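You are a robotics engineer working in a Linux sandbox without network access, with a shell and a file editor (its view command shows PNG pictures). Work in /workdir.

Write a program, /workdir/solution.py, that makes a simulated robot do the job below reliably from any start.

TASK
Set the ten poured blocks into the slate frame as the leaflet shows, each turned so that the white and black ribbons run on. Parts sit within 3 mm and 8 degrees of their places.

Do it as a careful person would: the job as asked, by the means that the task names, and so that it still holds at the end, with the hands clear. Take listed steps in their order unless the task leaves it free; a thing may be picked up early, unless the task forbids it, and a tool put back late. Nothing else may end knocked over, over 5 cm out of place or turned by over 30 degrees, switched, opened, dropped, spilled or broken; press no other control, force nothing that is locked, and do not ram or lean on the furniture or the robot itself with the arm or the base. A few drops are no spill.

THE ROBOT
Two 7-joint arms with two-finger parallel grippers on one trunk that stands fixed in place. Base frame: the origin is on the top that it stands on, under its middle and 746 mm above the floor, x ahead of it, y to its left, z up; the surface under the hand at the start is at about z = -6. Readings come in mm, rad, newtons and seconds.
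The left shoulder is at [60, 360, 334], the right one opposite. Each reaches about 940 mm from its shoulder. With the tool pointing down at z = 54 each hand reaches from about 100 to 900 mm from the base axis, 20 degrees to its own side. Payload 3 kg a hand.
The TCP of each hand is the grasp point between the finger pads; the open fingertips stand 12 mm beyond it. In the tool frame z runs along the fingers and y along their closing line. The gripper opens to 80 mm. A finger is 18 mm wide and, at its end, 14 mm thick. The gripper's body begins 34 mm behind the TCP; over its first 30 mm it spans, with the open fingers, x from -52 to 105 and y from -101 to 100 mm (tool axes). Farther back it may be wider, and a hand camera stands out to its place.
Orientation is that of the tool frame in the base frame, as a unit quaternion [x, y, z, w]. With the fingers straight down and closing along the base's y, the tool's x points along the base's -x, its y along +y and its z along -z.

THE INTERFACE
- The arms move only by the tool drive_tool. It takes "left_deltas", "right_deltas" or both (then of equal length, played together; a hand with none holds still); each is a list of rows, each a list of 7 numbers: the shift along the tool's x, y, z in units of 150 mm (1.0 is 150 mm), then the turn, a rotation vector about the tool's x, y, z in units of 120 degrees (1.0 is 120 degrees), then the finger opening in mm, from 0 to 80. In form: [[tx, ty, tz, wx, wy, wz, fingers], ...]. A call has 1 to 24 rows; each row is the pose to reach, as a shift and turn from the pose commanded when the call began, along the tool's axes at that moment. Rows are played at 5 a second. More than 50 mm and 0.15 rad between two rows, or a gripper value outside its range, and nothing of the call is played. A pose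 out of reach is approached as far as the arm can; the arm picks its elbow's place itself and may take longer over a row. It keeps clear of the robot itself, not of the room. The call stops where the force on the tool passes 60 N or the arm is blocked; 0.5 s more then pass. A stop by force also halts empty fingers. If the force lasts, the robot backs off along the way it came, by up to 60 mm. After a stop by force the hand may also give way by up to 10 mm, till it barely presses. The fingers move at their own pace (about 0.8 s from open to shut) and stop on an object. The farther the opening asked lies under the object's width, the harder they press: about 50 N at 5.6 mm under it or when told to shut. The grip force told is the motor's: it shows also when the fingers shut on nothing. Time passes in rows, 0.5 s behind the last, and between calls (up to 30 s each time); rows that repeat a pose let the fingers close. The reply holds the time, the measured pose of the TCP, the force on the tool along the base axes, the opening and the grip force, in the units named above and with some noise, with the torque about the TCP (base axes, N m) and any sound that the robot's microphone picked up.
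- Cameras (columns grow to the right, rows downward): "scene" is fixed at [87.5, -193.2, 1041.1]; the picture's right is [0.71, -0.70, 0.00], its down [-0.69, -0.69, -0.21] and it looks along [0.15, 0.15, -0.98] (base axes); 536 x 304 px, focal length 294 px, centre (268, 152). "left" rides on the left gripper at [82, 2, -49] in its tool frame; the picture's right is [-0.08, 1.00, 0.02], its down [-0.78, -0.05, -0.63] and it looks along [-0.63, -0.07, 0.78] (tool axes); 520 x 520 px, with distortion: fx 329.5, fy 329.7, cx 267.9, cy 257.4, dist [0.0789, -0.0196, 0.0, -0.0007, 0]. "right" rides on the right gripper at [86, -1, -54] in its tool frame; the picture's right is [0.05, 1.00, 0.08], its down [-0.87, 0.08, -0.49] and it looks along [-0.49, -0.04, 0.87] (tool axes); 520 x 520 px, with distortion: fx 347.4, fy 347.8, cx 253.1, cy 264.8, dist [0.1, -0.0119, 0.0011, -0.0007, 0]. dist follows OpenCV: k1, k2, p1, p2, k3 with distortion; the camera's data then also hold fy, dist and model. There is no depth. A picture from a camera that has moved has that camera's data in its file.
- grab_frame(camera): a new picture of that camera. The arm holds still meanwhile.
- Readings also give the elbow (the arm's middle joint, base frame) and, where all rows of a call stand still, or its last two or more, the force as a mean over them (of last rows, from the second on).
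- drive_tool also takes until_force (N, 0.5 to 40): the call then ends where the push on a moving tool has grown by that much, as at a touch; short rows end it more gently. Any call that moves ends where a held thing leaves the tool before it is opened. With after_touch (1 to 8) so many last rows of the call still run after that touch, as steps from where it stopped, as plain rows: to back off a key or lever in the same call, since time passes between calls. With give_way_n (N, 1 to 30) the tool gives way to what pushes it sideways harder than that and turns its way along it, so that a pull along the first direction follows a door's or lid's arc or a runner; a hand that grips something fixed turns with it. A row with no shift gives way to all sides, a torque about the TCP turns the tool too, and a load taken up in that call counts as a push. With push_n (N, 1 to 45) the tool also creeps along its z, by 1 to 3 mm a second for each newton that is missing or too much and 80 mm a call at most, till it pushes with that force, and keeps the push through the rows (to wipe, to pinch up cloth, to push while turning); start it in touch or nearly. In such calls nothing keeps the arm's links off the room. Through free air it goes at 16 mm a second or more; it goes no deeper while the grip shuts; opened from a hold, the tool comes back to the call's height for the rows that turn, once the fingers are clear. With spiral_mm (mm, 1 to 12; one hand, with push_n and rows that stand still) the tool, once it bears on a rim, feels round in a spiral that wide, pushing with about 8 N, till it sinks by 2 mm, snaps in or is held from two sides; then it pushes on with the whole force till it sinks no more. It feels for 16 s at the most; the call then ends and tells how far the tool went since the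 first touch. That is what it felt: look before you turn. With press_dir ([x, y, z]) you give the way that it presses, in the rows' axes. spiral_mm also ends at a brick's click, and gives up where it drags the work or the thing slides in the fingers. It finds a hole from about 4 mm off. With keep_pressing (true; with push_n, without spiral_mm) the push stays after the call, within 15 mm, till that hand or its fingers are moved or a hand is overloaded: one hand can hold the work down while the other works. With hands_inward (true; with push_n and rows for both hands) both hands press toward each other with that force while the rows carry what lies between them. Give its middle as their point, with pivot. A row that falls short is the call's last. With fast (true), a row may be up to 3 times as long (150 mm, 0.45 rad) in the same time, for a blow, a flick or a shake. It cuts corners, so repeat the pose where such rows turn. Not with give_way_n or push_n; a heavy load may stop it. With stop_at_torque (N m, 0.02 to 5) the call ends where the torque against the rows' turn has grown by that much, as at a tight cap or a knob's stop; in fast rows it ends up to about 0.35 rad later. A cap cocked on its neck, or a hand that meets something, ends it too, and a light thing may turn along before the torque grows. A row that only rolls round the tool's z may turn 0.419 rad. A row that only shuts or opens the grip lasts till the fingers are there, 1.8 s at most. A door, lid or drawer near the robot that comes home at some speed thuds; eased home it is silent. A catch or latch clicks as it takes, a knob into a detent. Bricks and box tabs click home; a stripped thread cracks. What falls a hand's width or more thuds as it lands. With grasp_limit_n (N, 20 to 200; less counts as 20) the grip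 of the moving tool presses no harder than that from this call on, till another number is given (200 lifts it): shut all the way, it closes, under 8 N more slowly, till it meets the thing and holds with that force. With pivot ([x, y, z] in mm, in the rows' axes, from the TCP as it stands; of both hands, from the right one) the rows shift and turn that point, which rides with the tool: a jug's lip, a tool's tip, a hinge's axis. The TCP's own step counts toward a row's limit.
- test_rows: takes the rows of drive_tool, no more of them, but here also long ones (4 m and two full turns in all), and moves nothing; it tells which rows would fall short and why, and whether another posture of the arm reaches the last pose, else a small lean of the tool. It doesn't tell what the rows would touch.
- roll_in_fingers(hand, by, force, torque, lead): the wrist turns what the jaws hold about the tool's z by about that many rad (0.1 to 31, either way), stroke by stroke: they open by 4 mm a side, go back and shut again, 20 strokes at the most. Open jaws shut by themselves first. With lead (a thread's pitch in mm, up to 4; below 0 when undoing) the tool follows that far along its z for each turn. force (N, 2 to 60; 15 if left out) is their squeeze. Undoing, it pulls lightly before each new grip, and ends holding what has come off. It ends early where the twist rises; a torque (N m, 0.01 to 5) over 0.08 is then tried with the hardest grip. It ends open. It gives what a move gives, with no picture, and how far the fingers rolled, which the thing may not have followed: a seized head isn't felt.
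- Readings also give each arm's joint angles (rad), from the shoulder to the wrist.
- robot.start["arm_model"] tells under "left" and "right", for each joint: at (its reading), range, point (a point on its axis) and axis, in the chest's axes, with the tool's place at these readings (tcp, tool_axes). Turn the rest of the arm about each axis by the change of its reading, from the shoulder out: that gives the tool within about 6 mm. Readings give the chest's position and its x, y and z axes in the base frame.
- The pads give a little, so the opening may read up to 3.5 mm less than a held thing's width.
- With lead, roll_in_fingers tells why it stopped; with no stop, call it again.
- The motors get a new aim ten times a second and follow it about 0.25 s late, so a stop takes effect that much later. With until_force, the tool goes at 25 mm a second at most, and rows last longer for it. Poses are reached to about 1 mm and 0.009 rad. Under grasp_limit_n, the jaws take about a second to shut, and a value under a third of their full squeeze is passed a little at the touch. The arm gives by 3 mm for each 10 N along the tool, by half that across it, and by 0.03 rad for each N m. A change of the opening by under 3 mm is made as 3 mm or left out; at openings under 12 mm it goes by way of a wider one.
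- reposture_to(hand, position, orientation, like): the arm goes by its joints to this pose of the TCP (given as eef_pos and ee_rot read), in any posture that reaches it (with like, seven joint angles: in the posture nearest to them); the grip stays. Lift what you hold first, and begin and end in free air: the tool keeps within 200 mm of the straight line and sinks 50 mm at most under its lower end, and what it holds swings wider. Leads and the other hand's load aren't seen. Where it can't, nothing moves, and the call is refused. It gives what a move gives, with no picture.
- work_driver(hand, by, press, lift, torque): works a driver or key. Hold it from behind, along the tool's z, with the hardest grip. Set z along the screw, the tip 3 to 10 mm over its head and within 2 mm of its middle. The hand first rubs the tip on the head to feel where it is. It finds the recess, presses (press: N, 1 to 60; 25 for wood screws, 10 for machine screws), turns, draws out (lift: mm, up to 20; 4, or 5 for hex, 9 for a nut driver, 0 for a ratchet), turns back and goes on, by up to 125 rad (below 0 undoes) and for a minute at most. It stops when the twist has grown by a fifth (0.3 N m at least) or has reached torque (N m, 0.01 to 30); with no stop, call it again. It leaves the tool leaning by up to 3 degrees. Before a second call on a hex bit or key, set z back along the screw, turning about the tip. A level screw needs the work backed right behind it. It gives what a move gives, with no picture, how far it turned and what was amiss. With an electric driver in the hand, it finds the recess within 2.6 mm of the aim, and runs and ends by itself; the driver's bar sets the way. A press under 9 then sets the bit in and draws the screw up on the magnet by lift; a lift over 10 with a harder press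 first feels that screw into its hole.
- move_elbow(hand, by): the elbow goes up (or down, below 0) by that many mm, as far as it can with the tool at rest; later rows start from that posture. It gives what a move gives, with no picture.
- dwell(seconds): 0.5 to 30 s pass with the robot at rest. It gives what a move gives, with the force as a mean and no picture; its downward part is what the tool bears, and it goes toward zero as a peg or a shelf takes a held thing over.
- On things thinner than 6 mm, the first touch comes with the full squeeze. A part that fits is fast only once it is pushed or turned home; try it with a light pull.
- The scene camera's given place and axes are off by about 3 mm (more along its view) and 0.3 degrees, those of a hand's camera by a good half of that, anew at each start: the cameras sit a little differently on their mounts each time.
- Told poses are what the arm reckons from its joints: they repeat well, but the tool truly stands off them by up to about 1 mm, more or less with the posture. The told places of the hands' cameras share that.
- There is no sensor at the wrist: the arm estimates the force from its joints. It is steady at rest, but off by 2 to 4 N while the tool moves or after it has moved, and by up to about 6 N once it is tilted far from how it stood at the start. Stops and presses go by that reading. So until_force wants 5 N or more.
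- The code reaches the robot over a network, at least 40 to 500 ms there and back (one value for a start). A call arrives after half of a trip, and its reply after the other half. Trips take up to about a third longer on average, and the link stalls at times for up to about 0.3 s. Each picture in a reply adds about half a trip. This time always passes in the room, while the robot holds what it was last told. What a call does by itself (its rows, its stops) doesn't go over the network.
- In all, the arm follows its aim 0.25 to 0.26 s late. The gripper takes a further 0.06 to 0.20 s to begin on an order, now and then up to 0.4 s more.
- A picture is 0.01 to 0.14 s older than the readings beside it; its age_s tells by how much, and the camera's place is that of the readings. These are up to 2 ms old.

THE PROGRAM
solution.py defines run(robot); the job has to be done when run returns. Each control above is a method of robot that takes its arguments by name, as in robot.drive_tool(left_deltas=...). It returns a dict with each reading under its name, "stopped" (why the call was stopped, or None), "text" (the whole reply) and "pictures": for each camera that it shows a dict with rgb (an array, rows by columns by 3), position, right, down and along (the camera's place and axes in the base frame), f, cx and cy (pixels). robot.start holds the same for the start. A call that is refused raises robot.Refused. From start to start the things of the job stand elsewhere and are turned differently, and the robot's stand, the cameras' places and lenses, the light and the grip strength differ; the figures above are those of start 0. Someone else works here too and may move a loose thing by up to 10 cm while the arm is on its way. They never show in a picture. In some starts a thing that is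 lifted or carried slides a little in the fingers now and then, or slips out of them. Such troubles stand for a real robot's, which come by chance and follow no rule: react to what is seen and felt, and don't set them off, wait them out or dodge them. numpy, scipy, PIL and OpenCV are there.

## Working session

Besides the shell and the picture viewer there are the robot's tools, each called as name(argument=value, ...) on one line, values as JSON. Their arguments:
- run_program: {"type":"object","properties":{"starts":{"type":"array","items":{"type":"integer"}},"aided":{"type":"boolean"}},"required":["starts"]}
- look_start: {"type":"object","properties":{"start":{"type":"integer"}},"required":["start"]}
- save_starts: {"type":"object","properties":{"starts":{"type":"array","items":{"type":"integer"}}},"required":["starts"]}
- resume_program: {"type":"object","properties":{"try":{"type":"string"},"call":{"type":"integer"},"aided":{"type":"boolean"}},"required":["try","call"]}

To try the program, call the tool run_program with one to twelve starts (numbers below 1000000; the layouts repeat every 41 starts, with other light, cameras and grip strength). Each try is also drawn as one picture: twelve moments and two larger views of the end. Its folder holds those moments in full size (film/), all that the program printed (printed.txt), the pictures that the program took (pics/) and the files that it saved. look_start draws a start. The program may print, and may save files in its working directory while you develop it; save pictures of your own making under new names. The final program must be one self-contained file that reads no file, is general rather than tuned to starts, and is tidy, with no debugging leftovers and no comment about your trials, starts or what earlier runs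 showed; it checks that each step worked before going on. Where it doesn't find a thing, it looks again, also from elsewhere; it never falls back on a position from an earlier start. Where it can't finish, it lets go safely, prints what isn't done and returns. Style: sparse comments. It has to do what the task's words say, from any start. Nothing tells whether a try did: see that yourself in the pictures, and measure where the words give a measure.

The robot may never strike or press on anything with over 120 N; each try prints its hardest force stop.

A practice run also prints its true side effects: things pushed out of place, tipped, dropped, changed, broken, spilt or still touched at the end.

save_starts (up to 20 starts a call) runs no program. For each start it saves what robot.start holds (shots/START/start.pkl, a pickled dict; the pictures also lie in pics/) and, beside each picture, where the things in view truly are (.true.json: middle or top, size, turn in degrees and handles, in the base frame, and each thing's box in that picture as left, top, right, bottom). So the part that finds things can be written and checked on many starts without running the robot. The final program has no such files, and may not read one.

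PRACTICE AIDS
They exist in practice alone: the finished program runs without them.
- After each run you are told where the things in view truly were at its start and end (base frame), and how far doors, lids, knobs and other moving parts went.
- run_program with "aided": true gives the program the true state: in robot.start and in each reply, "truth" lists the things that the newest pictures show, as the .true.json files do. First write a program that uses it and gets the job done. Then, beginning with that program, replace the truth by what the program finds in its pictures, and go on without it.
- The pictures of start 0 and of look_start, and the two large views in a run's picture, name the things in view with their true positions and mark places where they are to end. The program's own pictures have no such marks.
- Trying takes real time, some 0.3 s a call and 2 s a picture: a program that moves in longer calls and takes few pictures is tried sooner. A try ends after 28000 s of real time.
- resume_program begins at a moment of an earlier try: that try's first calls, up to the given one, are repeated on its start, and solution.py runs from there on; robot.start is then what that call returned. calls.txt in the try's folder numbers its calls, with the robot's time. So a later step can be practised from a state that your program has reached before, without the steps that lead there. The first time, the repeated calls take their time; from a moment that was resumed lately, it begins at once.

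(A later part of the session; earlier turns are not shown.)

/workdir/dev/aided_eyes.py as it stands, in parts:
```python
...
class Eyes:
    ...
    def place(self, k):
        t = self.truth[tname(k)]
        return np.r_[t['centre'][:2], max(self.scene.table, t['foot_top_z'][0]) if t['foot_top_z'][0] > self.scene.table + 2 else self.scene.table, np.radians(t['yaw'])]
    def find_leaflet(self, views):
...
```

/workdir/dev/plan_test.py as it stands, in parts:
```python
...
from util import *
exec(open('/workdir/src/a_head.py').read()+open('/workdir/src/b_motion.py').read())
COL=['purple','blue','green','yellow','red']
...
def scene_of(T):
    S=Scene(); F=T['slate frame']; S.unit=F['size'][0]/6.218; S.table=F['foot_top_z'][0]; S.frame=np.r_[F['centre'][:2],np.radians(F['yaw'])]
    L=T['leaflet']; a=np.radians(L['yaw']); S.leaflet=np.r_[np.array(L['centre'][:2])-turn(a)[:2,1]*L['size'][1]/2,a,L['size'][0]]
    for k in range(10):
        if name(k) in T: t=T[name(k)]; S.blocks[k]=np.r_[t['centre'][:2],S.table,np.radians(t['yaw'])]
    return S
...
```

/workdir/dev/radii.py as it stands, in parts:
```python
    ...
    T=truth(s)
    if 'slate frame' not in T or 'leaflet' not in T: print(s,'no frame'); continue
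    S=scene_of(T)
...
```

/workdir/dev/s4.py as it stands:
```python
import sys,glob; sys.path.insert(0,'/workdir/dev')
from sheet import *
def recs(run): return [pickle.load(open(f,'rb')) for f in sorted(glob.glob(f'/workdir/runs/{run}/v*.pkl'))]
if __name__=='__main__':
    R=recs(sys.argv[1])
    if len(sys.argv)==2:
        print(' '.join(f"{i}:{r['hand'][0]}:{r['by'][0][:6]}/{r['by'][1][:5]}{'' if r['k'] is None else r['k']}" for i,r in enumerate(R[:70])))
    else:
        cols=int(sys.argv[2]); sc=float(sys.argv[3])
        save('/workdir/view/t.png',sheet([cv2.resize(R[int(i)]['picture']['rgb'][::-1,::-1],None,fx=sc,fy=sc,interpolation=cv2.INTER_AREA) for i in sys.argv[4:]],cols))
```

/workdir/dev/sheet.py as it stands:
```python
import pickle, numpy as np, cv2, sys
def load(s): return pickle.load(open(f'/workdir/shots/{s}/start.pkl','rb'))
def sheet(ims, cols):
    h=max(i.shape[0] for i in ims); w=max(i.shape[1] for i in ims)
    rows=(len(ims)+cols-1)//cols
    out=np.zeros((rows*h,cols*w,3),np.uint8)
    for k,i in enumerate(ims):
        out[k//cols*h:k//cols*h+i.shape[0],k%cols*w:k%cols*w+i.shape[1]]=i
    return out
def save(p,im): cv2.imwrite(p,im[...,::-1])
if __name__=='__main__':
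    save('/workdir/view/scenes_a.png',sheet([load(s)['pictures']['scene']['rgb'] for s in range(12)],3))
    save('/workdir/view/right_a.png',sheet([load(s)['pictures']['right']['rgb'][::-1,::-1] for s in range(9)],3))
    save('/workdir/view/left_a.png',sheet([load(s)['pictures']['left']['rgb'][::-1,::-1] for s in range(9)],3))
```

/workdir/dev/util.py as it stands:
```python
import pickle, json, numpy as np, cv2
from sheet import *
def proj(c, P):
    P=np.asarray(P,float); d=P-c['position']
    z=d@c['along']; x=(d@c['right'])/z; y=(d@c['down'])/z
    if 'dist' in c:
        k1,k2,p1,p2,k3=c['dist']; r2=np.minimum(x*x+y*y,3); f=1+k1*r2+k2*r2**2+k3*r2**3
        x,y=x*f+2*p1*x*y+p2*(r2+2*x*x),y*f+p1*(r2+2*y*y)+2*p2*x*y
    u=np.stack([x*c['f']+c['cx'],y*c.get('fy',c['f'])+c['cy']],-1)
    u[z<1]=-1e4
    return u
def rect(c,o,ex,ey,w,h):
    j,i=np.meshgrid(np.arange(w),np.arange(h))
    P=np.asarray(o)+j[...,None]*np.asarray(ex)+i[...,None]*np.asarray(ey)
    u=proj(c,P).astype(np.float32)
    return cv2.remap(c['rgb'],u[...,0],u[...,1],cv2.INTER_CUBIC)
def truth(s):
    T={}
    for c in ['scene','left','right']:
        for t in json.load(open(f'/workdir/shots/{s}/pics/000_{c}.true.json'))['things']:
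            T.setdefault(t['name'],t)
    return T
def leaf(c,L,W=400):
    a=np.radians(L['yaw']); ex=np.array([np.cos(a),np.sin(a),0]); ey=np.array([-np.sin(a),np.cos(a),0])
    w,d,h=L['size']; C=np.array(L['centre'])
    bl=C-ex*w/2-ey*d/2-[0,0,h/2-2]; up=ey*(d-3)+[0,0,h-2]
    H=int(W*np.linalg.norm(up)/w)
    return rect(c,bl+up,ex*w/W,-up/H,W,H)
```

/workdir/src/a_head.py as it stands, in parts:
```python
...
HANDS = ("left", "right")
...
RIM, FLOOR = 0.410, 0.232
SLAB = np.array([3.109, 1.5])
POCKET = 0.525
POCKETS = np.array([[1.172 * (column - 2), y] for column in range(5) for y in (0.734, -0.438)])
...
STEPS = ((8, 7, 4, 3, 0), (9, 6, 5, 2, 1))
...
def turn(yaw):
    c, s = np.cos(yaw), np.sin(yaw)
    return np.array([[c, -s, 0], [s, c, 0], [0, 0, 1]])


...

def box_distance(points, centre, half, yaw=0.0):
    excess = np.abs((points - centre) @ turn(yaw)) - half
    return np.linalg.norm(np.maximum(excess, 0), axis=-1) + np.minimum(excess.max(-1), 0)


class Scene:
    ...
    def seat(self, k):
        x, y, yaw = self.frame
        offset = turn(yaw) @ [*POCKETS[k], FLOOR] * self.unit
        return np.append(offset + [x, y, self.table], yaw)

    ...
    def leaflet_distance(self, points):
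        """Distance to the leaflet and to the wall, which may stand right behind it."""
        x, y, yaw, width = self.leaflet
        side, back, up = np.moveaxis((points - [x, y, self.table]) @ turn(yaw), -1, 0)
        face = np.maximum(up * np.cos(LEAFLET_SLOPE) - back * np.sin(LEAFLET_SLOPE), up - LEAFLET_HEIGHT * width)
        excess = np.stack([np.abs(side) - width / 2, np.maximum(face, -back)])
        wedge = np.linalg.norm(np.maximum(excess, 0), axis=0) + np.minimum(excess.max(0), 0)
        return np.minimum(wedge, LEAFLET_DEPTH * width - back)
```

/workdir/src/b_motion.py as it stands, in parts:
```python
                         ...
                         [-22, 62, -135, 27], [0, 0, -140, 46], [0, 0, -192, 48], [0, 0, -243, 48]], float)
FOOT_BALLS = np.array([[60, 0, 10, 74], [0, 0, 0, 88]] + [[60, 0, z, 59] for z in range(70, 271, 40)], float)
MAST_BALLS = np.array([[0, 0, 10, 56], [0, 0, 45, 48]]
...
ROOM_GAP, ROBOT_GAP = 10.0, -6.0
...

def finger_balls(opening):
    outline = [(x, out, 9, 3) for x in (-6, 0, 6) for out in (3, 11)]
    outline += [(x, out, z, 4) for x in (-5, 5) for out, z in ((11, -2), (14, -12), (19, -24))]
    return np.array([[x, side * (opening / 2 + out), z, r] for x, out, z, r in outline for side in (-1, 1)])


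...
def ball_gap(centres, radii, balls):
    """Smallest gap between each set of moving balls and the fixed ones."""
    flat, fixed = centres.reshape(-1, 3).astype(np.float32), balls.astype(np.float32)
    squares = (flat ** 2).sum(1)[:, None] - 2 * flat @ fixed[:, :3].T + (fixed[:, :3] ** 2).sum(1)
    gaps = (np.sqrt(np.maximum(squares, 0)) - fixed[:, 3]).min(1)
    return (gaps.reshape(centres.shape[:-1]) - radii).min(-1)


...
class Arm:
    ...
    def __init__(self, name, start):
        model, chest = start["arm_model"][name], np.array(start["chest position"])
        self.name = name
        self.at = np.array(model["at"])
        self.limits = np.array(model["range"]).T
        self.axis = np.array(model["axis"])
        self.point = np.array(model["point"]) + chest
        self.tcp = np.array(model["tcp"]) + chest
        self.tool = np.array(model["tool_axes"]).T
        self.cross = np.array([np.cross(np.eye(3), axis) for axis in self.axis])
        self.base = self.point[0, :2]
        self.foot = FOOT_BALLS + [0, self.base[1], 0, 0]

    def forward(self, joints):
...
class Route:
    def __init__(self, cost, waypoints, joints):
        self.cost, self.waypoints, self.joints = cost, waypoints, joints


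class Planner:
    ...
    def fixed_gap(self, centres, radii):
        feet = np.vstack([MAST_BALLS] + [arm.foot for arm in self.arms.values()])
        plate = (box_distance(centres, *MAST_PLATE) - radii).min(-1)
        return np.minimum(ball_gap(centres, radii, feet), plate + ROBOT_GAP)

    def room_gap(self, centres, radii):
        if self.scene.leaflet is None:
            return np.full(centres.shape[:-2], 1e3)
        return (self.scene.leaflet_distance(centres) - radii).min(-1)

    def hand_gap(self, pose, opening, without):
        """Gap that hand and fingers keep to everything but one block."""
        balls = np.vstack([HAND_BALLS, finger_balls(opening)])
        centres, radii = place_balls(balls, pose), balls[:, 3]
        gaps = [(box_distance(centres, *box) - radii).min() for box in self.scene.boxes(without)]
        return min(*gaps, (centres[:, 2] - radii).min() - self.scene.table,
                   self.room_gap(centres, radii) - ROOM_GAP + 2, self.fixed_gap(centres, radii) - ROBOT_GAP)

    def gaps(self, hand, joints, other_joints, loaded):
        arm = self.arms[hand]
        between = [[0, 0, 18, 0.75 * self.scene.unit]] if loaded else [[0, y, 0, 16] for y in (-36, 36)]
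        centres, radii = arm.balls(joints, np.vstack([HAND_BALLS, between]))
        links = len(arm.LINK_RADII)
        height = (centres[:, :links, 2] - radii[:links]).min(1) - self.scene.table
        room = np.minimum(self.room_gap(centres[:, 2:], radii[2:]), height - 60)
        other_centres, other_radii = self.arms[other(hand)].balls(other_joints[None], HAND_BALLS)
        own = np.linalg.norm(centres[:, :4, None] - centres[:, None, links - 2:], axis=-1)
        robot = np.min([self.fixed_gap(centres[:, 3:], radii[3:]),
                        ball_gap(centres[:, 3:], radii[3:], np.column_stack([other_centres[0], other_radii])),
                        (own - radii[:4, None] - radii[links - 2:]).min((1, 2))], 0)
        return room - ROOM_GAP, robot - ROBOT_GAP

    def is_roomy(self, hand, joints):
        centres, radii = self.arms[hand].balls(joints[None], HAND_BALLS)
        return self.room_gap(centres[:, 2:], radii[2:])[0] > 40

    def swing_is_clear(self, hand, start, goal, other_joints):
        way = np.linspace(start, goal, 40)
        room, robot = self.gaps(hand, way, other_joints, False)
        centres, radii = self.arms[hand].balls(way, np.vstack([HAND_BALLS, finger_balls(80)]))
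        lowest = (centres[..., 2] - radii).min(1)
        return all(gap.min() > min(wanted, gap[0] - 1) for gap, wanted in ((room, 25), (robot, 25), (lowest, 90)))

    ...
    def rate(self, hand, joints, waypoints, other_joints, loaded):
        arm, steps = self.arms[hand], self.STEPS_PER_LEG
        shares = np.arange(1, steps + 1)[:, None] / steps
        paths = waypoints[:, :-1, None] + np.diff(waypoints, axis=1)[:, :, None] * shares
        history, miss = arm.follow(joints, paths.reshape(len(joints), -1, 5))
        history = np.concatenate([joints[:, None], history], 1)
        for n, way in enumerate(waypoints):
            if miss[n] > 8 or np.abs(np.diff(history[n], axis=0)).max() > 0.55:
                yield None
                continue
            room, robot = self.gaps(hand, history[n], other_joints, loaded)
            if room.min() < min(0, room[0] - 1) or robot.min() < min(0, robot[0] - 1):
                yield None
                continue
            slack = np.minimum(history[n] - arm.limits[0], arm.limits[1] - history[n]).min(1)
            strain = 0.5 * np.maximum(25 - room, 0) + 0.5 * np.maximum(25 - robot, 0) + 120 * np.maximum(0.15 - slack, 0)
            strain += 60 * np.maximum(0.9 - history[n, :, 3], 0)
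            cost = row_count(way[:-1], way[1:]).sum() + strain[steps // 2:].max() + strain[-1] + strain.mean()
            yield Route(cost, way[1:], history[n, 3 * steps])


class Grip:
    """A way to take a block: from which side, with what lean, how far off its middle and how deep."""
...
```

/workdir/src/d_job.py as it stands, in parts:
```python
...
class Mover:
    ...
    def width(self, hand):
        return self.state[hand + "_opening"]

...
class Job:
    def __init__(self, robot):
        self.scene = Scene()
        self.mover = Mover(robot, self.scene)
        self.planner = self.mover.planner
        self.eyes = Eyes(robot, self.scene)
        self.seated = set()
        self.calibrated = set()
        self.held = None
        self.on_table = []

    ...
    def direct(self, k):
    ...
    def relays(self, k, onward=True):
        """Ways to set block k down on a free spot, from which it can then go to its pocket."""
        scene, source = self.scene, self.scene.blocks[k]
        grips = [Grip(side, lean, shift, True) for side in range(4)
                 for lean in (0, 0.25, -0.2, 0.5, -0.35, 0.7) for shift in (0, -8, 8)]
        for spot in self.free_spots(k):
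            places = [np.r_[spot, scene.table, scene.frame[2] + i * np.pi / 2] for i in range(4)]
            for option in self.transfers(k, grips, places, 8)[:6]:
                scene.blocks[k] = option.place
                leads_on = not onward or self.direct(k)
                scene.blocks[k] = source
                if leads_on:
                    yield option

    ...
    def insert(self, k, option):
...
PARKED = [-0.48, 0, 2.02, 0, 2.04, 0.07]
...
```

View /workdir/view/t.png

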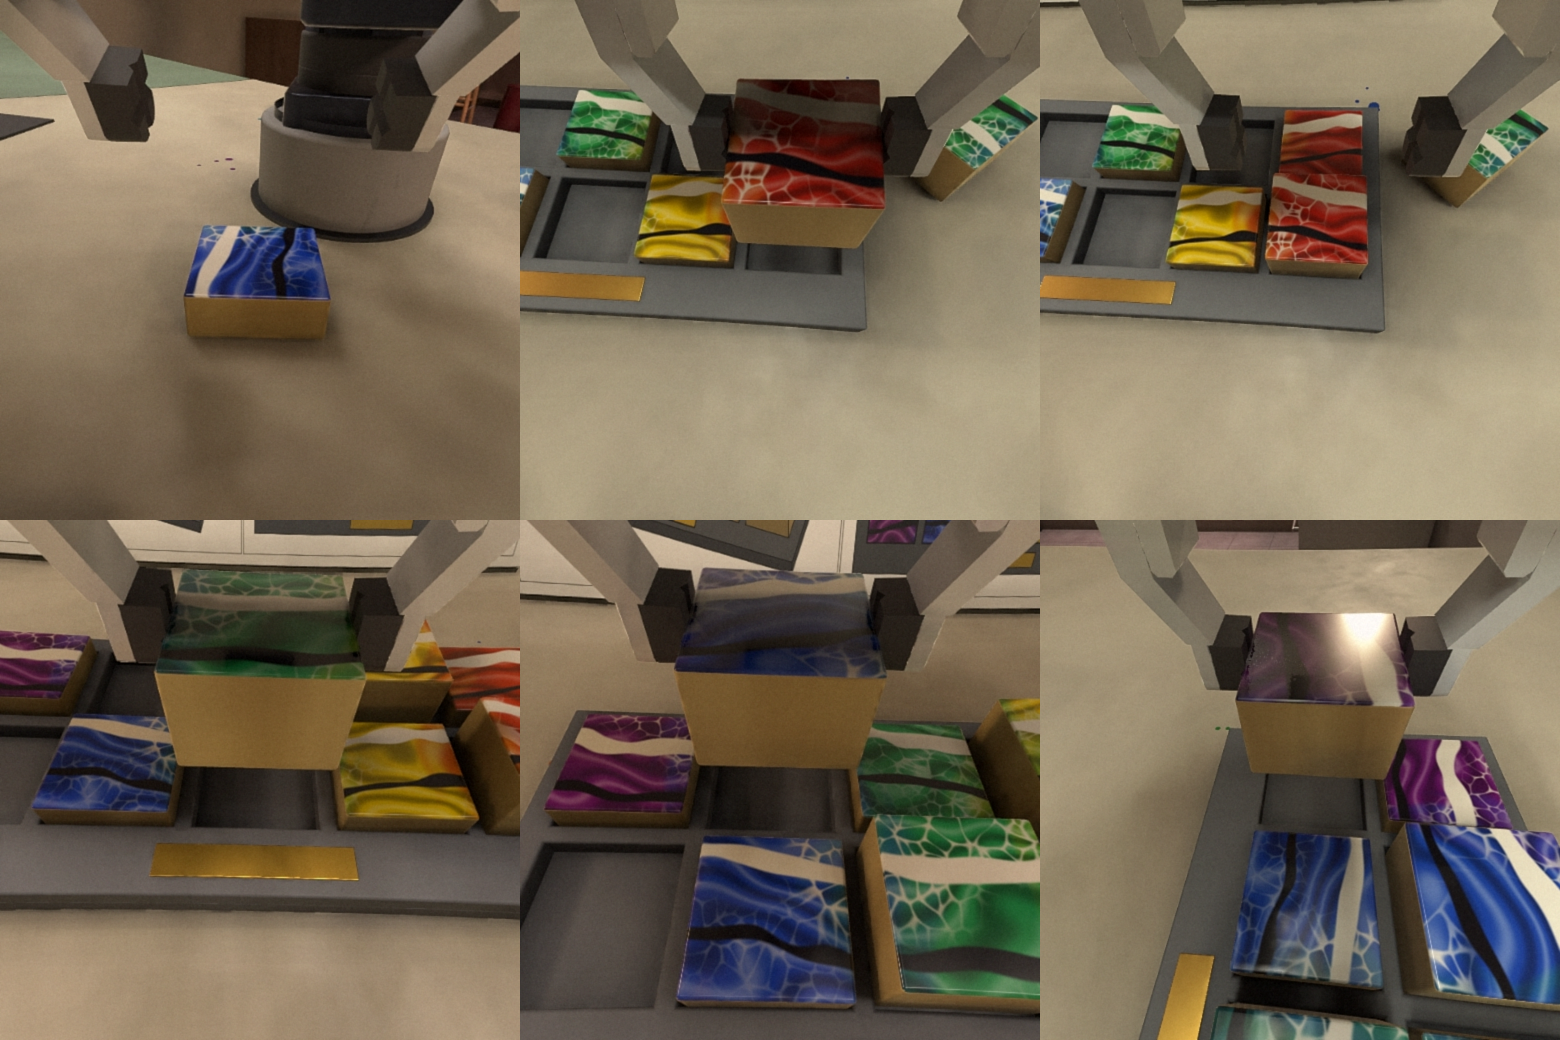

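```bash
cd /workdir && python - <<'EOF'
p='src/b_motion.py'; s=open(p).read()
a=s.index("FOOT_BALLS = "); b=s.index("def finger_balls")
s=s[:a]+'''COLUMN_BALLS = np.array([[60, y, z, 62] for y in (-360, 360) for z in range(150, 271, 40)], float)
MAST_BALLS = np.array([[0, 0, 10, 50], [0, 0, 45, 42]]
                      + [[18 - 0.21 * z, 0, z, 16] for z in (*range(120, 420, 25), *range(420, 1000, 45))], float)
MAST_PLATE = np.array([-17.0, 0, 95]), np.array([93.0, 26, 11])
FOOT_RADIUS, FOOT_HEIGHT = 105.0, 150.0

ROOM_GAP = 10.0
ROW_SHIFT, ROW_TURN = 45.0, 0.135


'''+s[b:]
s=s.replace("        self.foot = FOOT_BALLS + [0, self.base[1], 0, 0]\n","")
a=s.index("        feet = np.vstack("); b=s.index("    def room_gap")
s=s[:a]+'''        off_axis = np.min([np.linalg.norm(centres[..., :2] - arm.base, axis=-1) for arm in self.arms.values()], 0)
        foot = outside(np.stack([off_axis - FOOT_RADIUS, centres[..., 2] - FOOT_HEIGHT], -1))
        solid = (np.minimum(foot, box_distance(centres, *MAST_PLATE)) - radii).min(-1)
        return np.minimum(ball_gap(centres, radii, np.vstack([MAST_BALLS, COLUMN_BALLS])), solid)

'''+s[b:]
s=s.replace("self.fixed_gap(centres, radii) - ROBOT_GAP)","self.fixed_gap(centres, radii) + 1)")
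s=s.replace("return room - ROOM_GAP, robot - ROBOT_GAP","return room - ROOM_GAP, robot")
s=s.replace("((room, 25), (robot, 25), (lowest, 90))","((room, 25), (robot, 15), (lowest, 90))")
s=s.replace("0.5 * np.maximum(25 - robot, 0)","0.6 * np.maximum(20 - robot, 0)")
open(p,'w').write(s)

p='src/a_head.py'; s=open(p).read()
s=s.replace('''def box_distance(points, centre, half, yaw=0.0):
    excess = np.abs((points - centre) @ turn(yaw)) - half
    return np.linalg.norm(np.maximum(excess, 0), axis=-1) + np.minimum(excess.max(-1), 0)
''','''def outside(excess):
    """Signed distance to a solid, from how far a point lies beyond each of its bounds."""
    return np.linalg.norm(np.maximum(excess, 0), axis=-1) + np.minimum(excess.max(-1), 0)


def box_distance(points, centre, half, yaw=0.0):
    return outside(np.abs((points - centre) @ turn(yaw)) - half)
''')
s=s.replace('''        excess = np.stack([np.abs(side) - width / 2, np.maximum(face, -back)])
        wedge = np.linalg.norm(np.maximum(excess, 0), axis=0) + np.minimum(excess.max(0), 0)
''','''        wedge = outside(np.stack([np.abs(side) - width / 2, np.maximum(face, -back)], -1))
''')
open(p,'w').write(s)

p='src/d_job.py'; s=open(p).read()
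s=s.replace('''        grips = [Grip(side, lean, shift, True) for side in range(4)
                 for lean in (0, 0.25, -0.2, 0.5, -0.35, 0.7) for shift in (0, -8, 8)]''','''        grips = [Grip(side, lean, shift, True) for side in range(4)
                 for lean in (0, 0.25, -0.2, 0.5, -0.35, 0.7, -0.45, 0.85) for shift in (0, -7, 7, -14, 14)]''')
open(p,'w').write(s)
EOF
cat > dev/plan2.py <<'EOF'
import sys,time; sys.path.insert(0,'/workdir/dev')
from util import *
import plan_test
exec(open('/workdir/src/a_head.py').read()+open('/workdir/src/b_motion.py').read()+'\nclass Eyes:\n  def __init__(s,*a): pass\n'+open('/workdir/src/d_job.py').read())
class R: pass
def job_of(s):
    r=R(); r.start=load(s); J=Job(r); S0=plan_test.scene_of(truth(s)); vars(J.scene).update(vars(S0)); S=J.scene; m=J.mover
    for h in HANDS:
        arm=m.arms[h]
        q=[q for o in (0.35,0,-0.4,-0.8,-1.1) if J.planner.is_roomy(h,q:=np.r_[o*np.sign(arm.base[1]),PARKED])][0]
        t,a,_,_=arm.forward(q[None]); m.state[h+'_joint angles']=q; m.state[h+'_eef_pos']=t[0]; m.state[h+'_ee_rot']=Rotation.from_matrix(a[0]).as_quat()
    x,y,yaw,width=S.leaflet
    J.on_table=[[0,0],*(p[:2] for p in S.blocks.values()),*([x,y]+side*width*turn(yaw)[:2,0] for side in (-.5,.5))]
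    return J
if __name__=='__main__':
  for s in map(int,sys.argv[1:]):
    J=job_of(s); S=J.scene; t0=time.time(); out=f'{s}:'
    for k in STEPS[0]+STEPS[1]:
        if k not in S.blocks: continue
        o=J.direct(k)
        if o: out+=f' {k}:{o[0].cost:.0f}'+(f'/{o[0].grip.lean}' if o[0].grip.lean else '')
        else:
            o=next(J.relays(k),None)
            out+=f' {k}:R{o.cost:.0f}({o.hand[0]},{o.grip.lean},{o.grip.shift})' if o else f' {k}:NONE'
        S.blocks[k]=S.seat(k)
    print(out,'%.0fs'%(time.time()-t0),flush=True)
EOF
(OMP_NUM_THREADS=1 OPENBLAS_NUM_THREADS=1 python dev/plan2.py $(seq 0 19) > view/p1.txt 2>&1 &  OMP_NUM_THREADS=1 OPENBLAS_NUM_THREADS=1 python dev/plan2.py $(seq 20 39) > view/p2.txt 2>&1; wait); cat view/p1.txt view/p2.txt
```

```text
0: 8:65 7:19 4:32 3:32 0:27 9:R70(l,0.85,0) 6:R57(l,-0.35,-14) 5:20 2:33 1:46 4s
1: 8:48 7:R90(r,-0.2,-7) 4:30 3:37 0:R85(l,-0.35,-14) 9:R81(l,0.7,0) 6:39 5:26 2:R81(r,0.85,0) 1:49 6s
2: 8:21 7:53 4:40 3:24 0:40 9:20 6:22 5:70 2:27 1:38 1s
3: 8:19 7:37 4:34 3:40 0:37 9:19 6:25 5:23 2:29 1:38 2s
4: 8:57 7:46 4:18 3:36 0:R81(l,-0.45,-14) 9:34 6:23 5:38 2:35 1:48 2s
5: 8:25 7:35 4:65 3:32 0:23 9:19 6:33 5:103/0.3 2:24 1:37 2s
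6: 8:37 7:48 4:21 3:R87(r,0.85,0) 0:60 9:64/0.15 6:24 5:30 2:54 1:56/-0.15 4s
7: 8:23 7:40 4:R87(r,-0.35,-14) 3:32 0:31 9:21 6:16 5:22 2:48 1:38 2s
8: 8:16 7:20 4:33 0:29 9:75/-0.15 6:26 1:R55(l,0.25,14) 6s
9: 8:27 7:33 4:30 3:28 0:20 9:29 6:66 5:34 2:31 1:33 2s
10: 8:36 7:58 4:R105(r,-0.35,-14) 3:51 0:37 9:27 6:41 5:22 2:59 1:46 2s
11: 8:30 7:24 4:35 3:39 0:37 9:36 6:27 5:32 2:22 1:64 1s
12: 8:37 7:39 4:27 3:24 0:26 9:34 6:32 5:38 2:28 1:58 2s
13: 8:22 7:36 4:26 3:18 0:26 9:30 6:18 5:29 2:24 1:33 2s
14: 8:21 7:61/0.15 4:56 3:33 0:76 9:20 6:23 5:55 2:24 1:26 2s
15: 8:26 7:32 4:24 3:R95(r,-0.35,-14) 0:51 9:36 6:27 5:41 2:32 1:27 2s
16: 8:26 7:34 4:33 3:38 0:45 9:30 6:30 5:85/-0.15 2:37 1:26 2s
17: 8:27 7:36 4:27 3:25 0:42 9:34 6:30 5:37 2:26 1:28 2s
18: 8:37 7:56 4:48 3:36 0:30 9:42 6:30 5:31 2:45 1:29 2s
19: 8:25 7:59 4:36 3:23 0:39 9:37 6:36 5:27 2:38 1:26 2s
20: 8:43 7:40 4:22 3:32 0:33 9:42 6:26 5:54 2:35 1:27 1s
21: 8:51/0.15 7:53 4:29 3:22 0:31 9:74/0.15 6:43/0.3 5:27 2:43 1:23 3s
22: 8:38 7:31 4:27 3:25 0:22 9:32 6:29 5:35 2:26 1:16 2s
23: 8:45 7:29 4:38 3:30 0:27 9:23 6:23 5:25 2:42 1:34 2s
24: 8:24 7:R86(l,0.7,14) 4:34 3:20 0:19 9:55 6:38 5:36 2:34 1:18 3s
25: 8:37 7:28 4:41 3:29 0:23 9:34 6:35 5:37 2:29 1:26 2s
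26: 8:31 7:29 4:61 3:53 0:23 9:40/-0.15 6:33 5:24 2:22 1:R77(r,-0.45,0) 3s
27: 8:20 7:19 4:56 3:30 0:41 9:17 6:40 5:62 2:39 1:24 1s
28: 8:26 7:23 4:28 3:59 0:33 9:29 6:25 5:44 2:37 1:47 2s
29: 8:32 7:29 4:59 3:78 0:34 9:25 6:19 5:28 2:31 1:26 1s
30: 8:63 7:67/-0.15 4:25 3:80/-0.15 0:55 9:31 6:27 5:28 2:44 1:39 2s
31: 8:28 7:31 4:24 3:37 0:96/0.15 9:33 6:28 5:43 2:34 1:33 2s
32: 8:18 7:30 4:41 3:32 0:31 9:33 6:R56(l,-0.35,-14) 5:34 2:43 1:28 3s
33: 8:R74(r,0.7,7) 7:33 4:R88(l,-0.35,-14) 3:44 0:43 9:37 6:33 5:29 2:26 1:26 4s
34: 8:NONE 7:60 4:77/0.15 3:96/0.3 0:34 9:NONE 6:75/-0.15 5:70 2:47 1:27 95s
35: 8:38 7:21 4:33 3:34 0:25 9:22 6:34 5:17 2:36 1:33 2s
36: 8:30 7:23 4:19 3:35 0:29 9:55 6:35 5:43 2:31 1:36/-0.15 2s
37: 8:83 7:39 4:22 3:35 0:23 9:59/-0.15 6:38 5:19 2:34 1:34 1s
38: 8:28 7:39 4:27 3:25 0:41 9:40 6:24 5:84/-0.15 2:61 1:R73(l,0.85,0) 4s
39: 8:38 7:43 4:28 3:26 0:18 9:59 6:25 5:36 2:47 1:21 2s
```

```bash
cd /workdir && python - <<'EOF'
import sys; sys.path.insert(0,'dev')
from s4 import *
R=recs('010_start6')
def crop(i,x,y,w,h,z,g=1.0):
    im=R[i]['picture']['rgb'][::-1,::-1][y:y+h,x:x+w]
    return np.clip(cv2.resize(im,None,fx=z,fy=z,interpolation=cv2.INTER_CUBIC).astype(float)*g,0,255).astype(np.uint8)
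save('view/t.png',sheet([crop(11,160,110,260,240,3,1.8),crop(36,130,150,260,270,3,1.8),crop(6,50,200,200,210,3.7,1.3),crop(22,170,210,180,150,4,1.3)],2))
EOF
```

```text
(no output)
```

View /workdir/view/t.png

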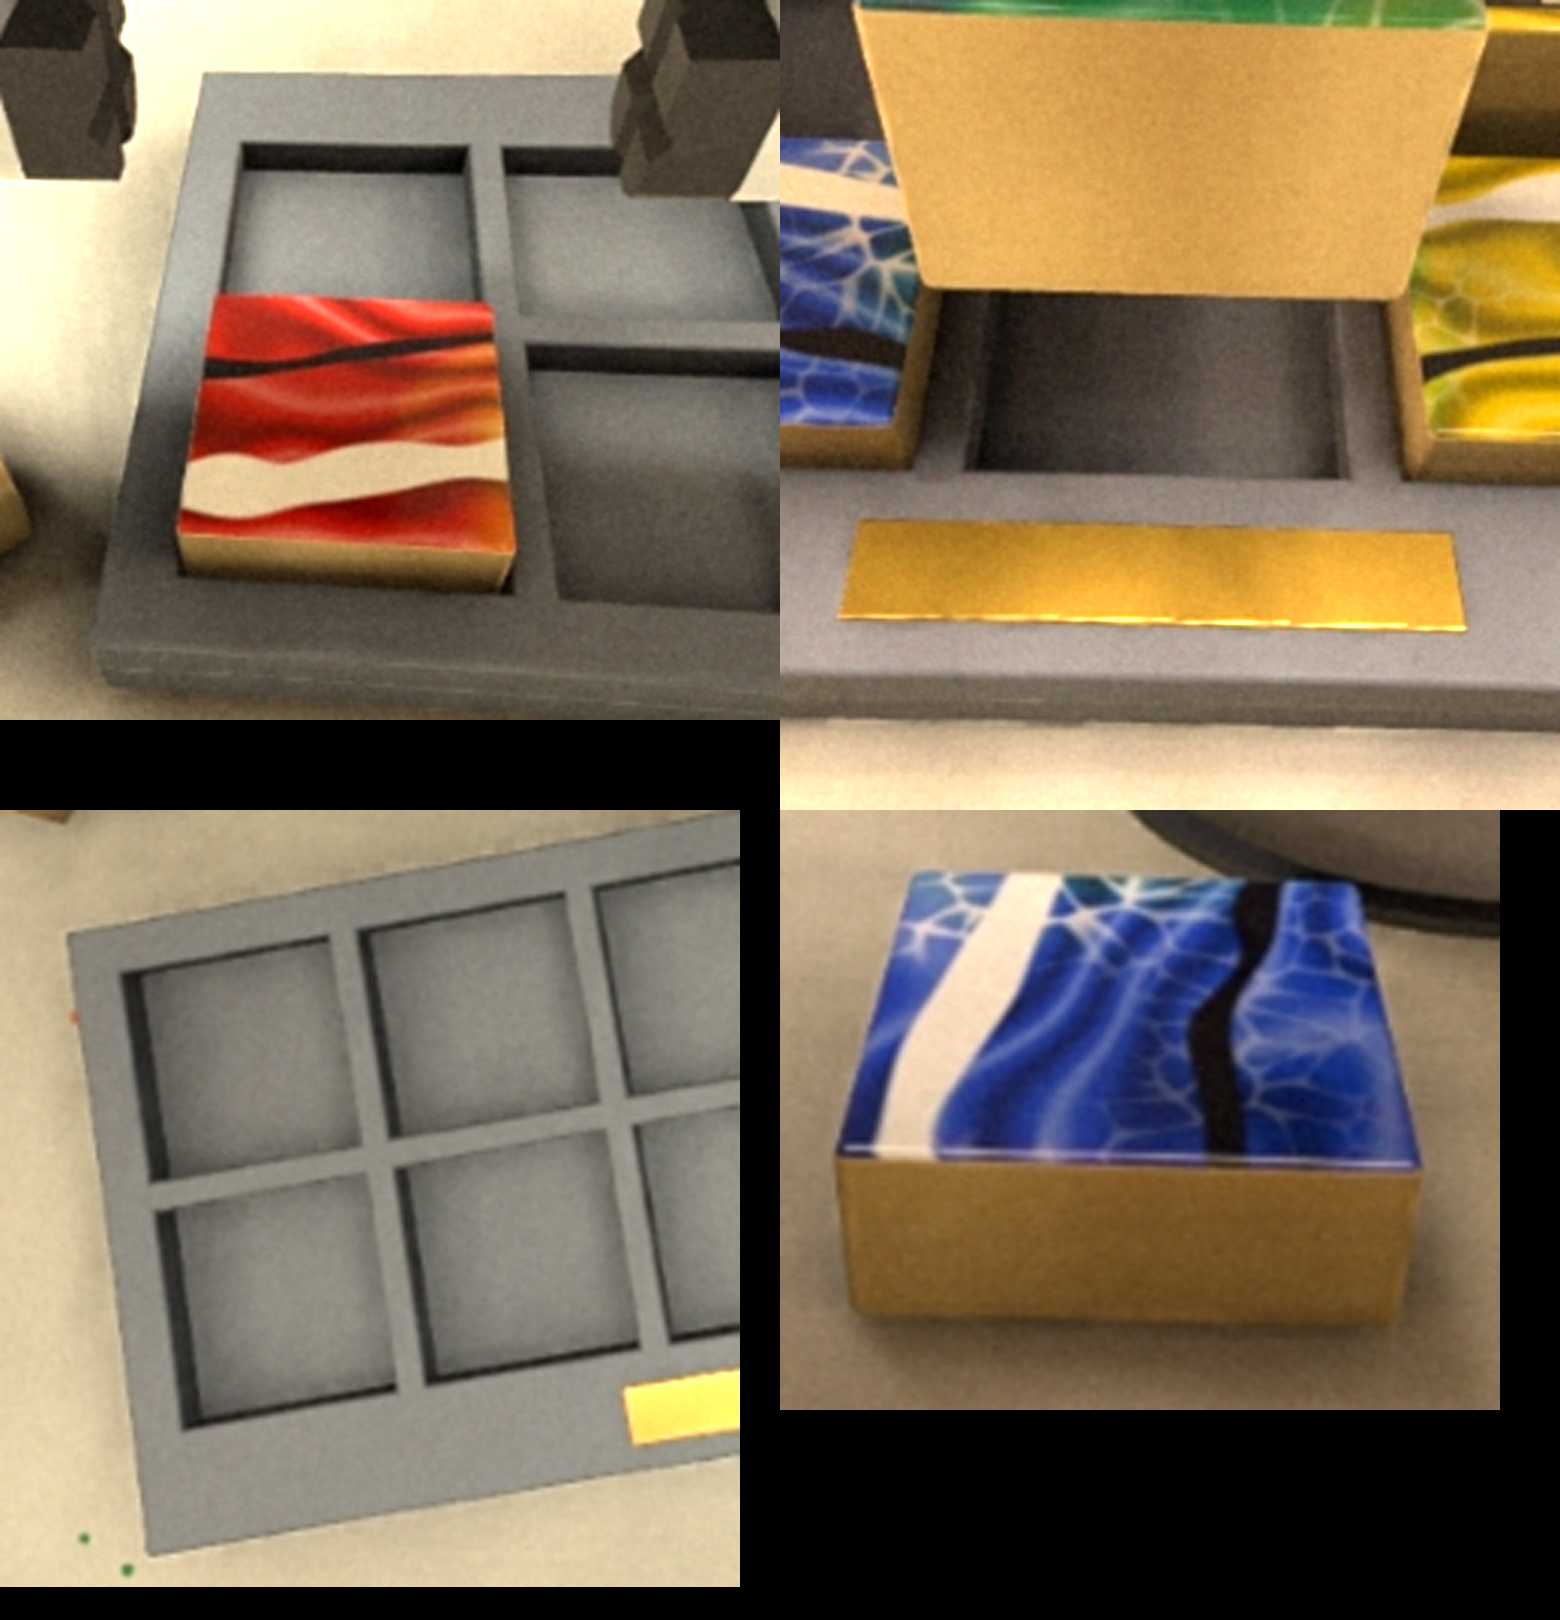

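```bash
cd /workdir && cat > src/c1_core.py <<'EOF'


# ---------------------------------------------------------------- pictures and edges

def corners(half):
    return np.array([[-1, -1], [1, -1], [1, 1], [-1, 1]]) * half


def ring(centre, half, z):
    """The four sides of a level rectangle."""
    points = np.column_stack([centre + corners(half), np.full(4, z)])
    return np.stack([points, np.roll(points, -1, 0)], 1)


def pieces(edges, length):
    """Cuts edges into pieces of about that length, leaving out their very ends."""
    cut = []
    for start, end in edges:
        size = np.linalg.norm(end - start)
        points = start + np.linspace(0.03, size - 0.03, max(1, round(size / length)) + 1)[:, None] * (end - start) / size
        cut.extend(zip(points[:-1], points[1:]))
    return np.array(cut)


def behind_box(points, eye, centre, half, axes):
    """Which points a box hides from the eye."""
    start = (eye - centre) @ axes
    bounds = (np.stack([-half, half]) - start) / ((points - eye) @ axes + 1e-9)[..., None, :]
    enter, leave = bounds.min(-2).max(-1), bounds.max(-2).min(-1)
    return (enter < leave) & (enter < 1) & (leave > 0)


def remap(image, pixels, border=cv2.BORDER_REPLICATE):
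    flat = pixels.reshape(-1, pixels.shape[-2], 2).astype(np.float32)
    return cv2.remap(image, flat, None, cv2.INTER_LINEAR, borderMode=border).reshape(pixels.shape[:-1] + image.shape[2:])


class View:
    """A picture of a hand's camera. Its mount holds the shift and turn that correct the camera's told place."""

    def __init__(self, picture, hand, state, mount):
        self.hand, self.mount = hand, mount
        self.rgb = picture["rgb"].astype(np.float32)
        self.log = cv2.GaussianBlur(np.log(self.rgb + 15), None, 0.7)
        self.eye = np.array(picture["position"], float)
        self.axes = np.array([picture[name] for name in ("right", "down", "along")], float)
        self.focal = np.array([picture["f"], picture.get("fy", picture["f"])])
        self.middle = np.array([picture["cx"], picture["cy"]])
        self.distortion = picture.get("dist", np.zeros(5))
        self.tcp = np.array(state[hand + "_eef_pos"])
        self.tool = Rotation.from_quat(state[hand + "_ee_rot"]).as_matrix()
        self.free = np.ones(self.rgb.shape[:2], np.uint8)
        for side, part in product((-1, 1), FINGER_PARTS):
            outline = (part + [0, state[hand + "_opening"] / 2, 0]) * [1, side, 1]
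            pixels = self.project(outline @ self.tool.T + self.tcp)
            cv2.fillConvexPoly(self.free, cv2.convexHull(np.int32(pixels)), 0)

    def project(self, points, mount=None):
        mount = self.mount if mount is None else mount
        local = (points - self.eye) @ self.axes.T
        local = local + np.cross(mount[3:], local) + mount[:3]
        x, y = np.moveaxis(np.clip(local[..., :2] / np.maximum(local[..., 2:], 1e-3), -1.6, 1.6), -1, 0)
        k1, k2, p1, p2, k3 = self.distortion
        square = np.minimum(x * x + y * y, 2)
        radial = 1 + square * (k1 + square * (k2 + square * k3))
        bent = [x * radial + 2 * p1 * x * y + p2 * (square + 2 * x * x), y * radial + p1 * (square + 2 * y * y) + 2 * p2 * x * y]
        return np.stack(bent, -1) * self.focal + self.middle

    def shows(self, pixels):
        return remap(self.free, pixels, cv2.BORDER_CONSTANT) > 0

    def flatten(self, origin, across, down, columns, rows):
        """The picture on a grid in a plane, and where it is valid."""
        grid = origin + np.arange(columns)[:, None] * across + np.arange(rows)[:, None, None] * down
        pixels = self.project(grid)
        valid = self.shows(pixels)
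        steps = np.linalg.norm(np.diff(pixels, axis=1), axis=-1)[valid[:, 1:]]
        blur = 0.4 * np.median(steps) if steps.size else 0
        return remap(cv2.GaussianBlur(self.rgb, None, blur) if blur > 0.5 else self.rgb, pixels), valid

    def edge_peaks(self, ends, reach):
        """Offsets and weights of the straight colour steps that run alongside each piece."""
        along = ends[:, 1] - ends[:, 0]
        normals = along[:, ::-1] * [1, -1] / np.linalg.norm(along, axis=1)[:, None]
        offsets = np.arange(-reach - 2, reach + 3)
        points = ends[:, :1] + np.linspace(0, 1, 9)[:, None] * along[:, None]
        pixels = points[:, :, None] + offsets[:, None] * normals[:, None, None]
        colours = remap(self.log, pixels)
        slopes = (colours[:, :, 2:] - colours[:, :, :-2]) / 2
        strength = np.linalg.norm(slopes.mean(1), axis=-1)
        scatter = np.linalg.norm(slopes.std(1), axis=-1)
        before, here, after = strength[:, :-2], strength[:, 1:-1], strength[:, 2:]
        peak = (here > before) & (here >= after) & self.shows(pixels).all(1)[:, 2:-2]
        shift = np.clip((after - before) / (2 * (2 * here - before - after) + 1e-9), -0.5, 0.5)
        weights = peak * here ** 2 / (here ** 2 + 2 * scatter[:, 1:-1] ** 2 + 0.015 ** 2)
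        return normals, offsets[2:-2] + shift, weights


def fit_edges(views, outline, guess, spread, tries=0, reach=5):
    """Fits a model to the edges in the views.

    outline(parameters) gives the ends of the model's visible pieces in each view. With tries, so many
    parameter sets within the spread round the guess are rated first. Returns the parameters and the
    share of the pieces that lie on an edge.
    """
    best = np.zeros(len(guess))
    for reach, tries, widths in ((reach, tries, (2.5, 1.8, 1.2, 1.0)), (4, 0, (1.2, 1.0, 0.8, 0.8))):
        ends = outline(guess + best * spread)
        found = [view.edge_peaks(part, reach) for view, part in zip(views, ends) if len(part)]
        if not found:
            return guess, 0.0
        normals, offsets, weights = (np.concatenate(part) for part in zip(*found))
        strongest = np.argsort(-weights, 1)[:, :max(3, reach // 2)]
        offsets, weights = np.take_along_axis(offsets, strongest, 1), np.take_along_axis(weights, strongest, 1)
        middles = np.concatenate(ends).mean(1)
        moved = [np.concatenate(outline(guess + (best + step) * spread)).mean(1) for step in 0.01 * np.eye(len(guess))]
        slopes = ((np.array(moved) - middles) * normals).sum(-1) / 0.01
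        offsets = offsets + (best @ slopes)[:, None]

        def votes(trials, width):
            misses = offsets - (trials @ slopes)[..., None]
            return misses, weights * np.exp(-0.5 * (misses / width) ** 2)

        trials = best[None]
        if tries:
            trials = np.random.default_rng(0).normal(0, 1, (tries, len(guess))) * np.linspace(0, 1.2, tries)[:, None] ** 0.5
            scores = np.concatenate([votes(part, 2.5)[1].max(-1).sum(-1) for part in np.array_split(trials, tries // 200 + 1)])
            trials = trials[np.argsort(0.2 * (trials ** 2).sum(1) - scores)[:40]]
        for width in widths:
            misses, vote = votes(trials, width)
            chosen = vote.argmax(-1)[..., None]
            miss, vote = np.take_along_axis(misses, chosen, -1)[..., 0], np.take_along_axis(vote, chosen, -1)[..., 0]
            weighted = slopes * vote[:, None] / 0.7 ** 2
            trials = trials + np.linalg.solve(weighted @ slopes.T + np.eye(len(guess)), weighted @ miss[..., None] - trials[..., None])[..., 0]
        support = votes(trials, 1.0)[1].max(-1)
        winner = np.argmax(support.sum(1) - 0.2 * (trials ** 2).sum(1))
        best = trials[winner]
    return guess + best * spread, support[winner].mean()
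EOF
cat > dev/vt.py <<'EOF'
import sys,glob,time; sys.path.insert(0,'/workdir/dev')
from util import load, truth, sheet, save
from s4 import recs
import os
_src=''.join(open('/workdir/src/'+f).read() for f in ('a_head.py','b_motion.py','c1_core.py','c2_eyes.py') if os.path.exists('/workdir/src/'+f))
exec(compile(_src,'all','exec'))
open('/workdir/view/all.py','w').write(_src)
np.set_printoptions(suppress=True,precision=2,linewidth=170)
COL=['purple','blue','green','yellow','red']
def tname(k): return ('low ' if k in STEPS[0] else 'tall ')+COL[k//2]+' block'
def view_of(r,mounts=None): return View(r['picture'],r['hand'],r['state'],np.zeros(6) if mounts is None else mounts[r['hand']])
def draw(v,ends_list,z=1.5,g=1.2,mask=False,col=(0,255,0)):
    im=np.clip(v.rgb*g,0,255).astype(np.uint8)
    if mask: im[v.free==0]=im[v.free==0]//2+np.uint8([100,0,0])
    im=cv2.resize(im,None,fx=z,fy=z,interpolation=cv2.INTER_CUBIC)
    for ends in ends_list:
        for a,b in ends:
            a,b=a+(b-a)*.2,b+(a-b)*.2
            cv2.line(im,tuple(np.int32(((a+.5)*z-.5)*16)),tuple(np.int32(((b+.5)*z-.5)*16)),col,1,cv2.LINE_AA,4)
    return im[::-1,::-1]
EOF
python - <<'EOF'
p='/workdir/src/c1_core.py'; s=open(p).read()
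s=s.replace('''def corners(half):''','''# A finger as a chain of convex parts in the tool's axes, with y counted outward from its pad.
FINGER_LEVELS = [[[x, y, z] for x in (-wide, wide) for y in (inner, outer)]
                 for z, wide, inner, outer in ((13, 11, -2, 16), (-11, 12, -2, 22), (-26, 14, 10, 36), (-40, 16, 10, 44))]
FINGER_PARTS = np.array([lower + upper for lower, upper in zip(FINGER_LEVELS, FINGER_LEVELS[1:])], float)


def corners(half):''',1)
open(p,'w').write(s)
EOF
cat > dev/t1.py <<'EOF'
from vt import *
ims=[]
for run,ii in (('010_start6',(0,1,30,36)),('010_start33',(0,1)),('010_start34',(0,1))):
    R=recs(run)
    ims+=[draw(view_of(R[i]),[],0.75,1.2,True)[:200] for i in ii]
save('/workdir/view/t.png',sheet(ims,4))
EOF
cd dev && python t1.py
```

```text
(no output)
```

View /workdir/view/t.png

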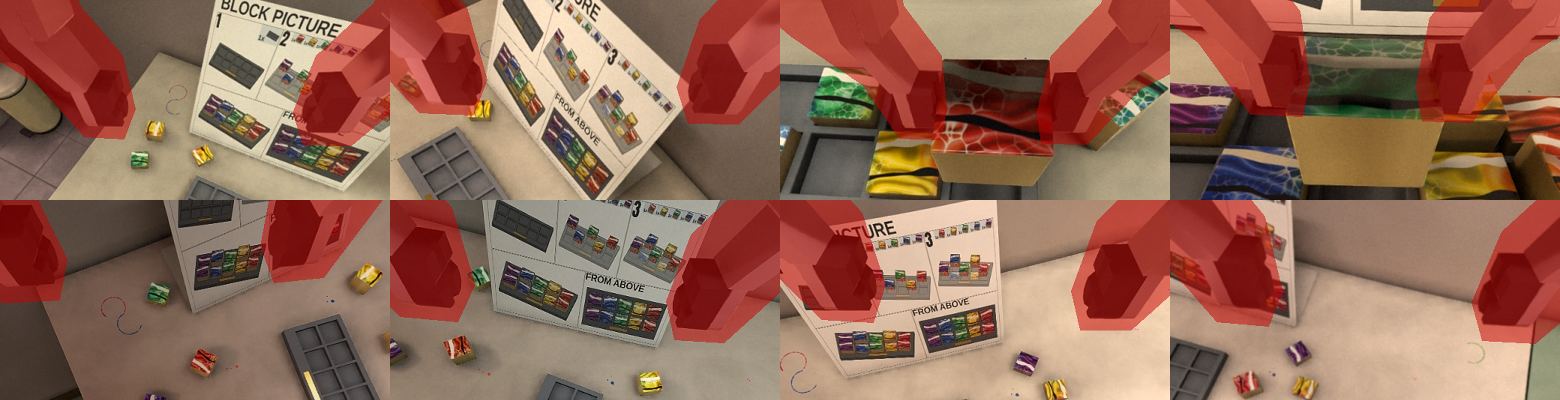

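```bash
cd /workdir && cat > dev/t2.py <<'EOF'
from vt import *
G0=np.array([RIM,FLOOR,SLAB[1],POCKET,1.172,.734,-.438,.765,.13,-1.25,0.01]); names='RIM FLOOR SLABy POCKET pitch y0 y1 bx by bat bh'.split()
def geo(G):
    rim,floor,sy,po,pitch,y0,y1,bx,by,bat,bh=G
    P=np.array([[pitch*(c-2),y] for c in range(5) for y in (y0,y1)])
    E=[ring(0,np.array([3.109,sy]),rim),ring(np.array([0,bat]),np.array([bx,by]),rim+bh),ring(0,np.array([3.109,sy]),0)]+[ring(p,po,rim) for p in P]+[ring(p,po,floor) for p in P]
    return np.concatenate(E)
E0=geo(G0); cnt=[max(1,round(np.linalg.norm(b-a)/.5)) for a,b in E0]
idx=np.repeat(np.arange(len(E0)),cnt); t=np.concatenate([np.stack([np.linspace(.04,.96,c+1)[:-1],np.linspace(.04,.96,c+1)[1:]],1) for c in cnt])
def pcs(G):
    E=geo(G)[idx]; return E[:,:1]+t[...,None]*(E[:,1:]-E[:,:1])
P0=pcs(G0)
def vis(v,f):
    eye=(v.eye-f[:3])@turn(f[3])/f[4]; m=np.ones(len(P0),bool)
    foot=(idx>=8)&(idx<12); m[foot]=~behind_box(P0[foot],eye,np.array([0,0,RIM/2]),np.r_[SLAB-.005,RIM/2],np.eye(3)).any(1)
    fl=idx>=52; p=P0[fl]; up=p+(eye-p)*((RIM-FLOOR)/(eye[2]-FLOOR)); m[fl]=(np.abs(up[...,:2]-POCKETS[(idx[fl]-52)//4][:,None]).max(-1)<POCKET-.03).all(1)
    return m&v.shows(v.project(P0@turn(f[3]).T*f[4]+f[:3])).all(1)
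for run in ('007_start0','010_start1','010_start6','010_start33','010_start34'):
    R=[r for r in recs(run) if r['by'][1]=='calibrate']; V=[view_of(r) for r in R]; F=R[0]['truth']['slate frame']; u=F['size'][0]/6.218
    # only views with an empty frame
    first=R[0]['hand']; V=[v for v in V if v.hand==first]
    f=np.r_[F['centre'][:2],F['foot_top_z'][0],np.radians(F['yaw']),u]; M=[vis(v,f) for v in V]
    def outline(p):
        Q=pcs(p[11:22])@turn(p[3]).T*p[4]+p[:3]
        return [v.project(Q[m]+p[22+3*i:25+3*i],p[5:11]) for i,(v,m) in enumerate(zip(V,M))]
    g=np.r_[f,np.zeros(6),G0,np.zeros(3*len(V))]; sp=np.r_[3,3,3,.03,1,[1.7]*3,[.003]*3,[.02]*11,[.4]*3*len(V)]
    t0=time.time()
    p,s=fit_edges(V,outline,g,sp); p,s=fit_edges(V,outline,p,sp)
    np.set_printoptions(precision=3)
    print(run,len(V),'support %.2f'%s,'%.1fs'%(time.time()-t0),'d',p[:5]-f,'mount',p[5:8],p[8:11]*1e3,'\n   ',p[11:22],'view sd %.2f'%p[22:].std(),F['size'],F['foot_top_z'])
    if run=='010_start33': save('/workdir/view/t.png',sheet([draw(v,[e],1.4,1.8) for v,e in zip(V,outline(p))][:2],2))
print(names,G0)
EOF
cd dev && python t2.py
```

```text
007_start0 4 support 0.90 0.1s d [-0.609  0.218 -0.967  0.007 -0.283] mount [-0.22   1.871  0.318] [ 1.252 -3.375  0.785] 
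    [ 0.402  0.227  1.503  0.524  1.173  0.737 -0.433  0.758  0.128 -1.236  0.037] view sd 0.14 [267.0, 129.0, 18.0] [-6.0, 11.0]
010_start1 4 support 0.86 0.1s d [0.671 0.169 1.841 0.001 0.575] mount [ 0.058 -0.172 -0.265] [-1.613 -2.234 -2.953] 
    [ 0.371  0.205  1.499  0.521  1.173  0.734 -0.436  0.764  0.132 -1.242  0.023] view sd 0.22 [276.0, 133.0, 18.0] [-10.0, 9.0]
010_start6 4 support 0.88 0.1s d [-0.253  0.169 -0.222  0.009  0.021] mount [-0.834  0.161 -0.025] [-1.447 -0.588  0.601] 
    [ 0.407  0.235  1.5    0.523  1.172  0.734 -0.436  0.76   0.13  -1.242  0.023] view sd 0.15 [296.0, 143.0, 20.0] [-2.0, 18.0]
010_start33 4 support 0.88 0.1s d [ 0.636 -0.868 -0.418 -0.007 -0.186] mount [-0.184  1.025  0.195] [-1.31   1.057  0.649] 
    [ 0.406  0.236  1.502  0.522  1.173  0.733 -0.44   0.758  0.13  -1.242  0.031] view sd 0.09 [288.0, 139.0, 19.0] [-5.0, 14.0]
010_start34 3 support 0.90 0.1s d [ 0.219 -0.302 -0.271  0.007  0.297] mount [-1.062 -0.837 -0.253] [ 3.924 -0.148  0.457] 
    [ 0.405  0.237  1.501  0.525  1.172  0.737 -0.433  0.759  0.127 -1.239  0.02 ] view sd 0.07 [285.0, 138.0, 19.0] [-5.0, 14.0]
['RIM', 'FLOOR', 'SLABy', 'POCKET', 'pitch', 'y0', 'y1', 'bx', 'by', 'bat', 'bh'] [ 0.41   0.232  1.5    0.525  1.172  0.734 -0.438  0.765  0.13  -1.25   0.01 ]
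```

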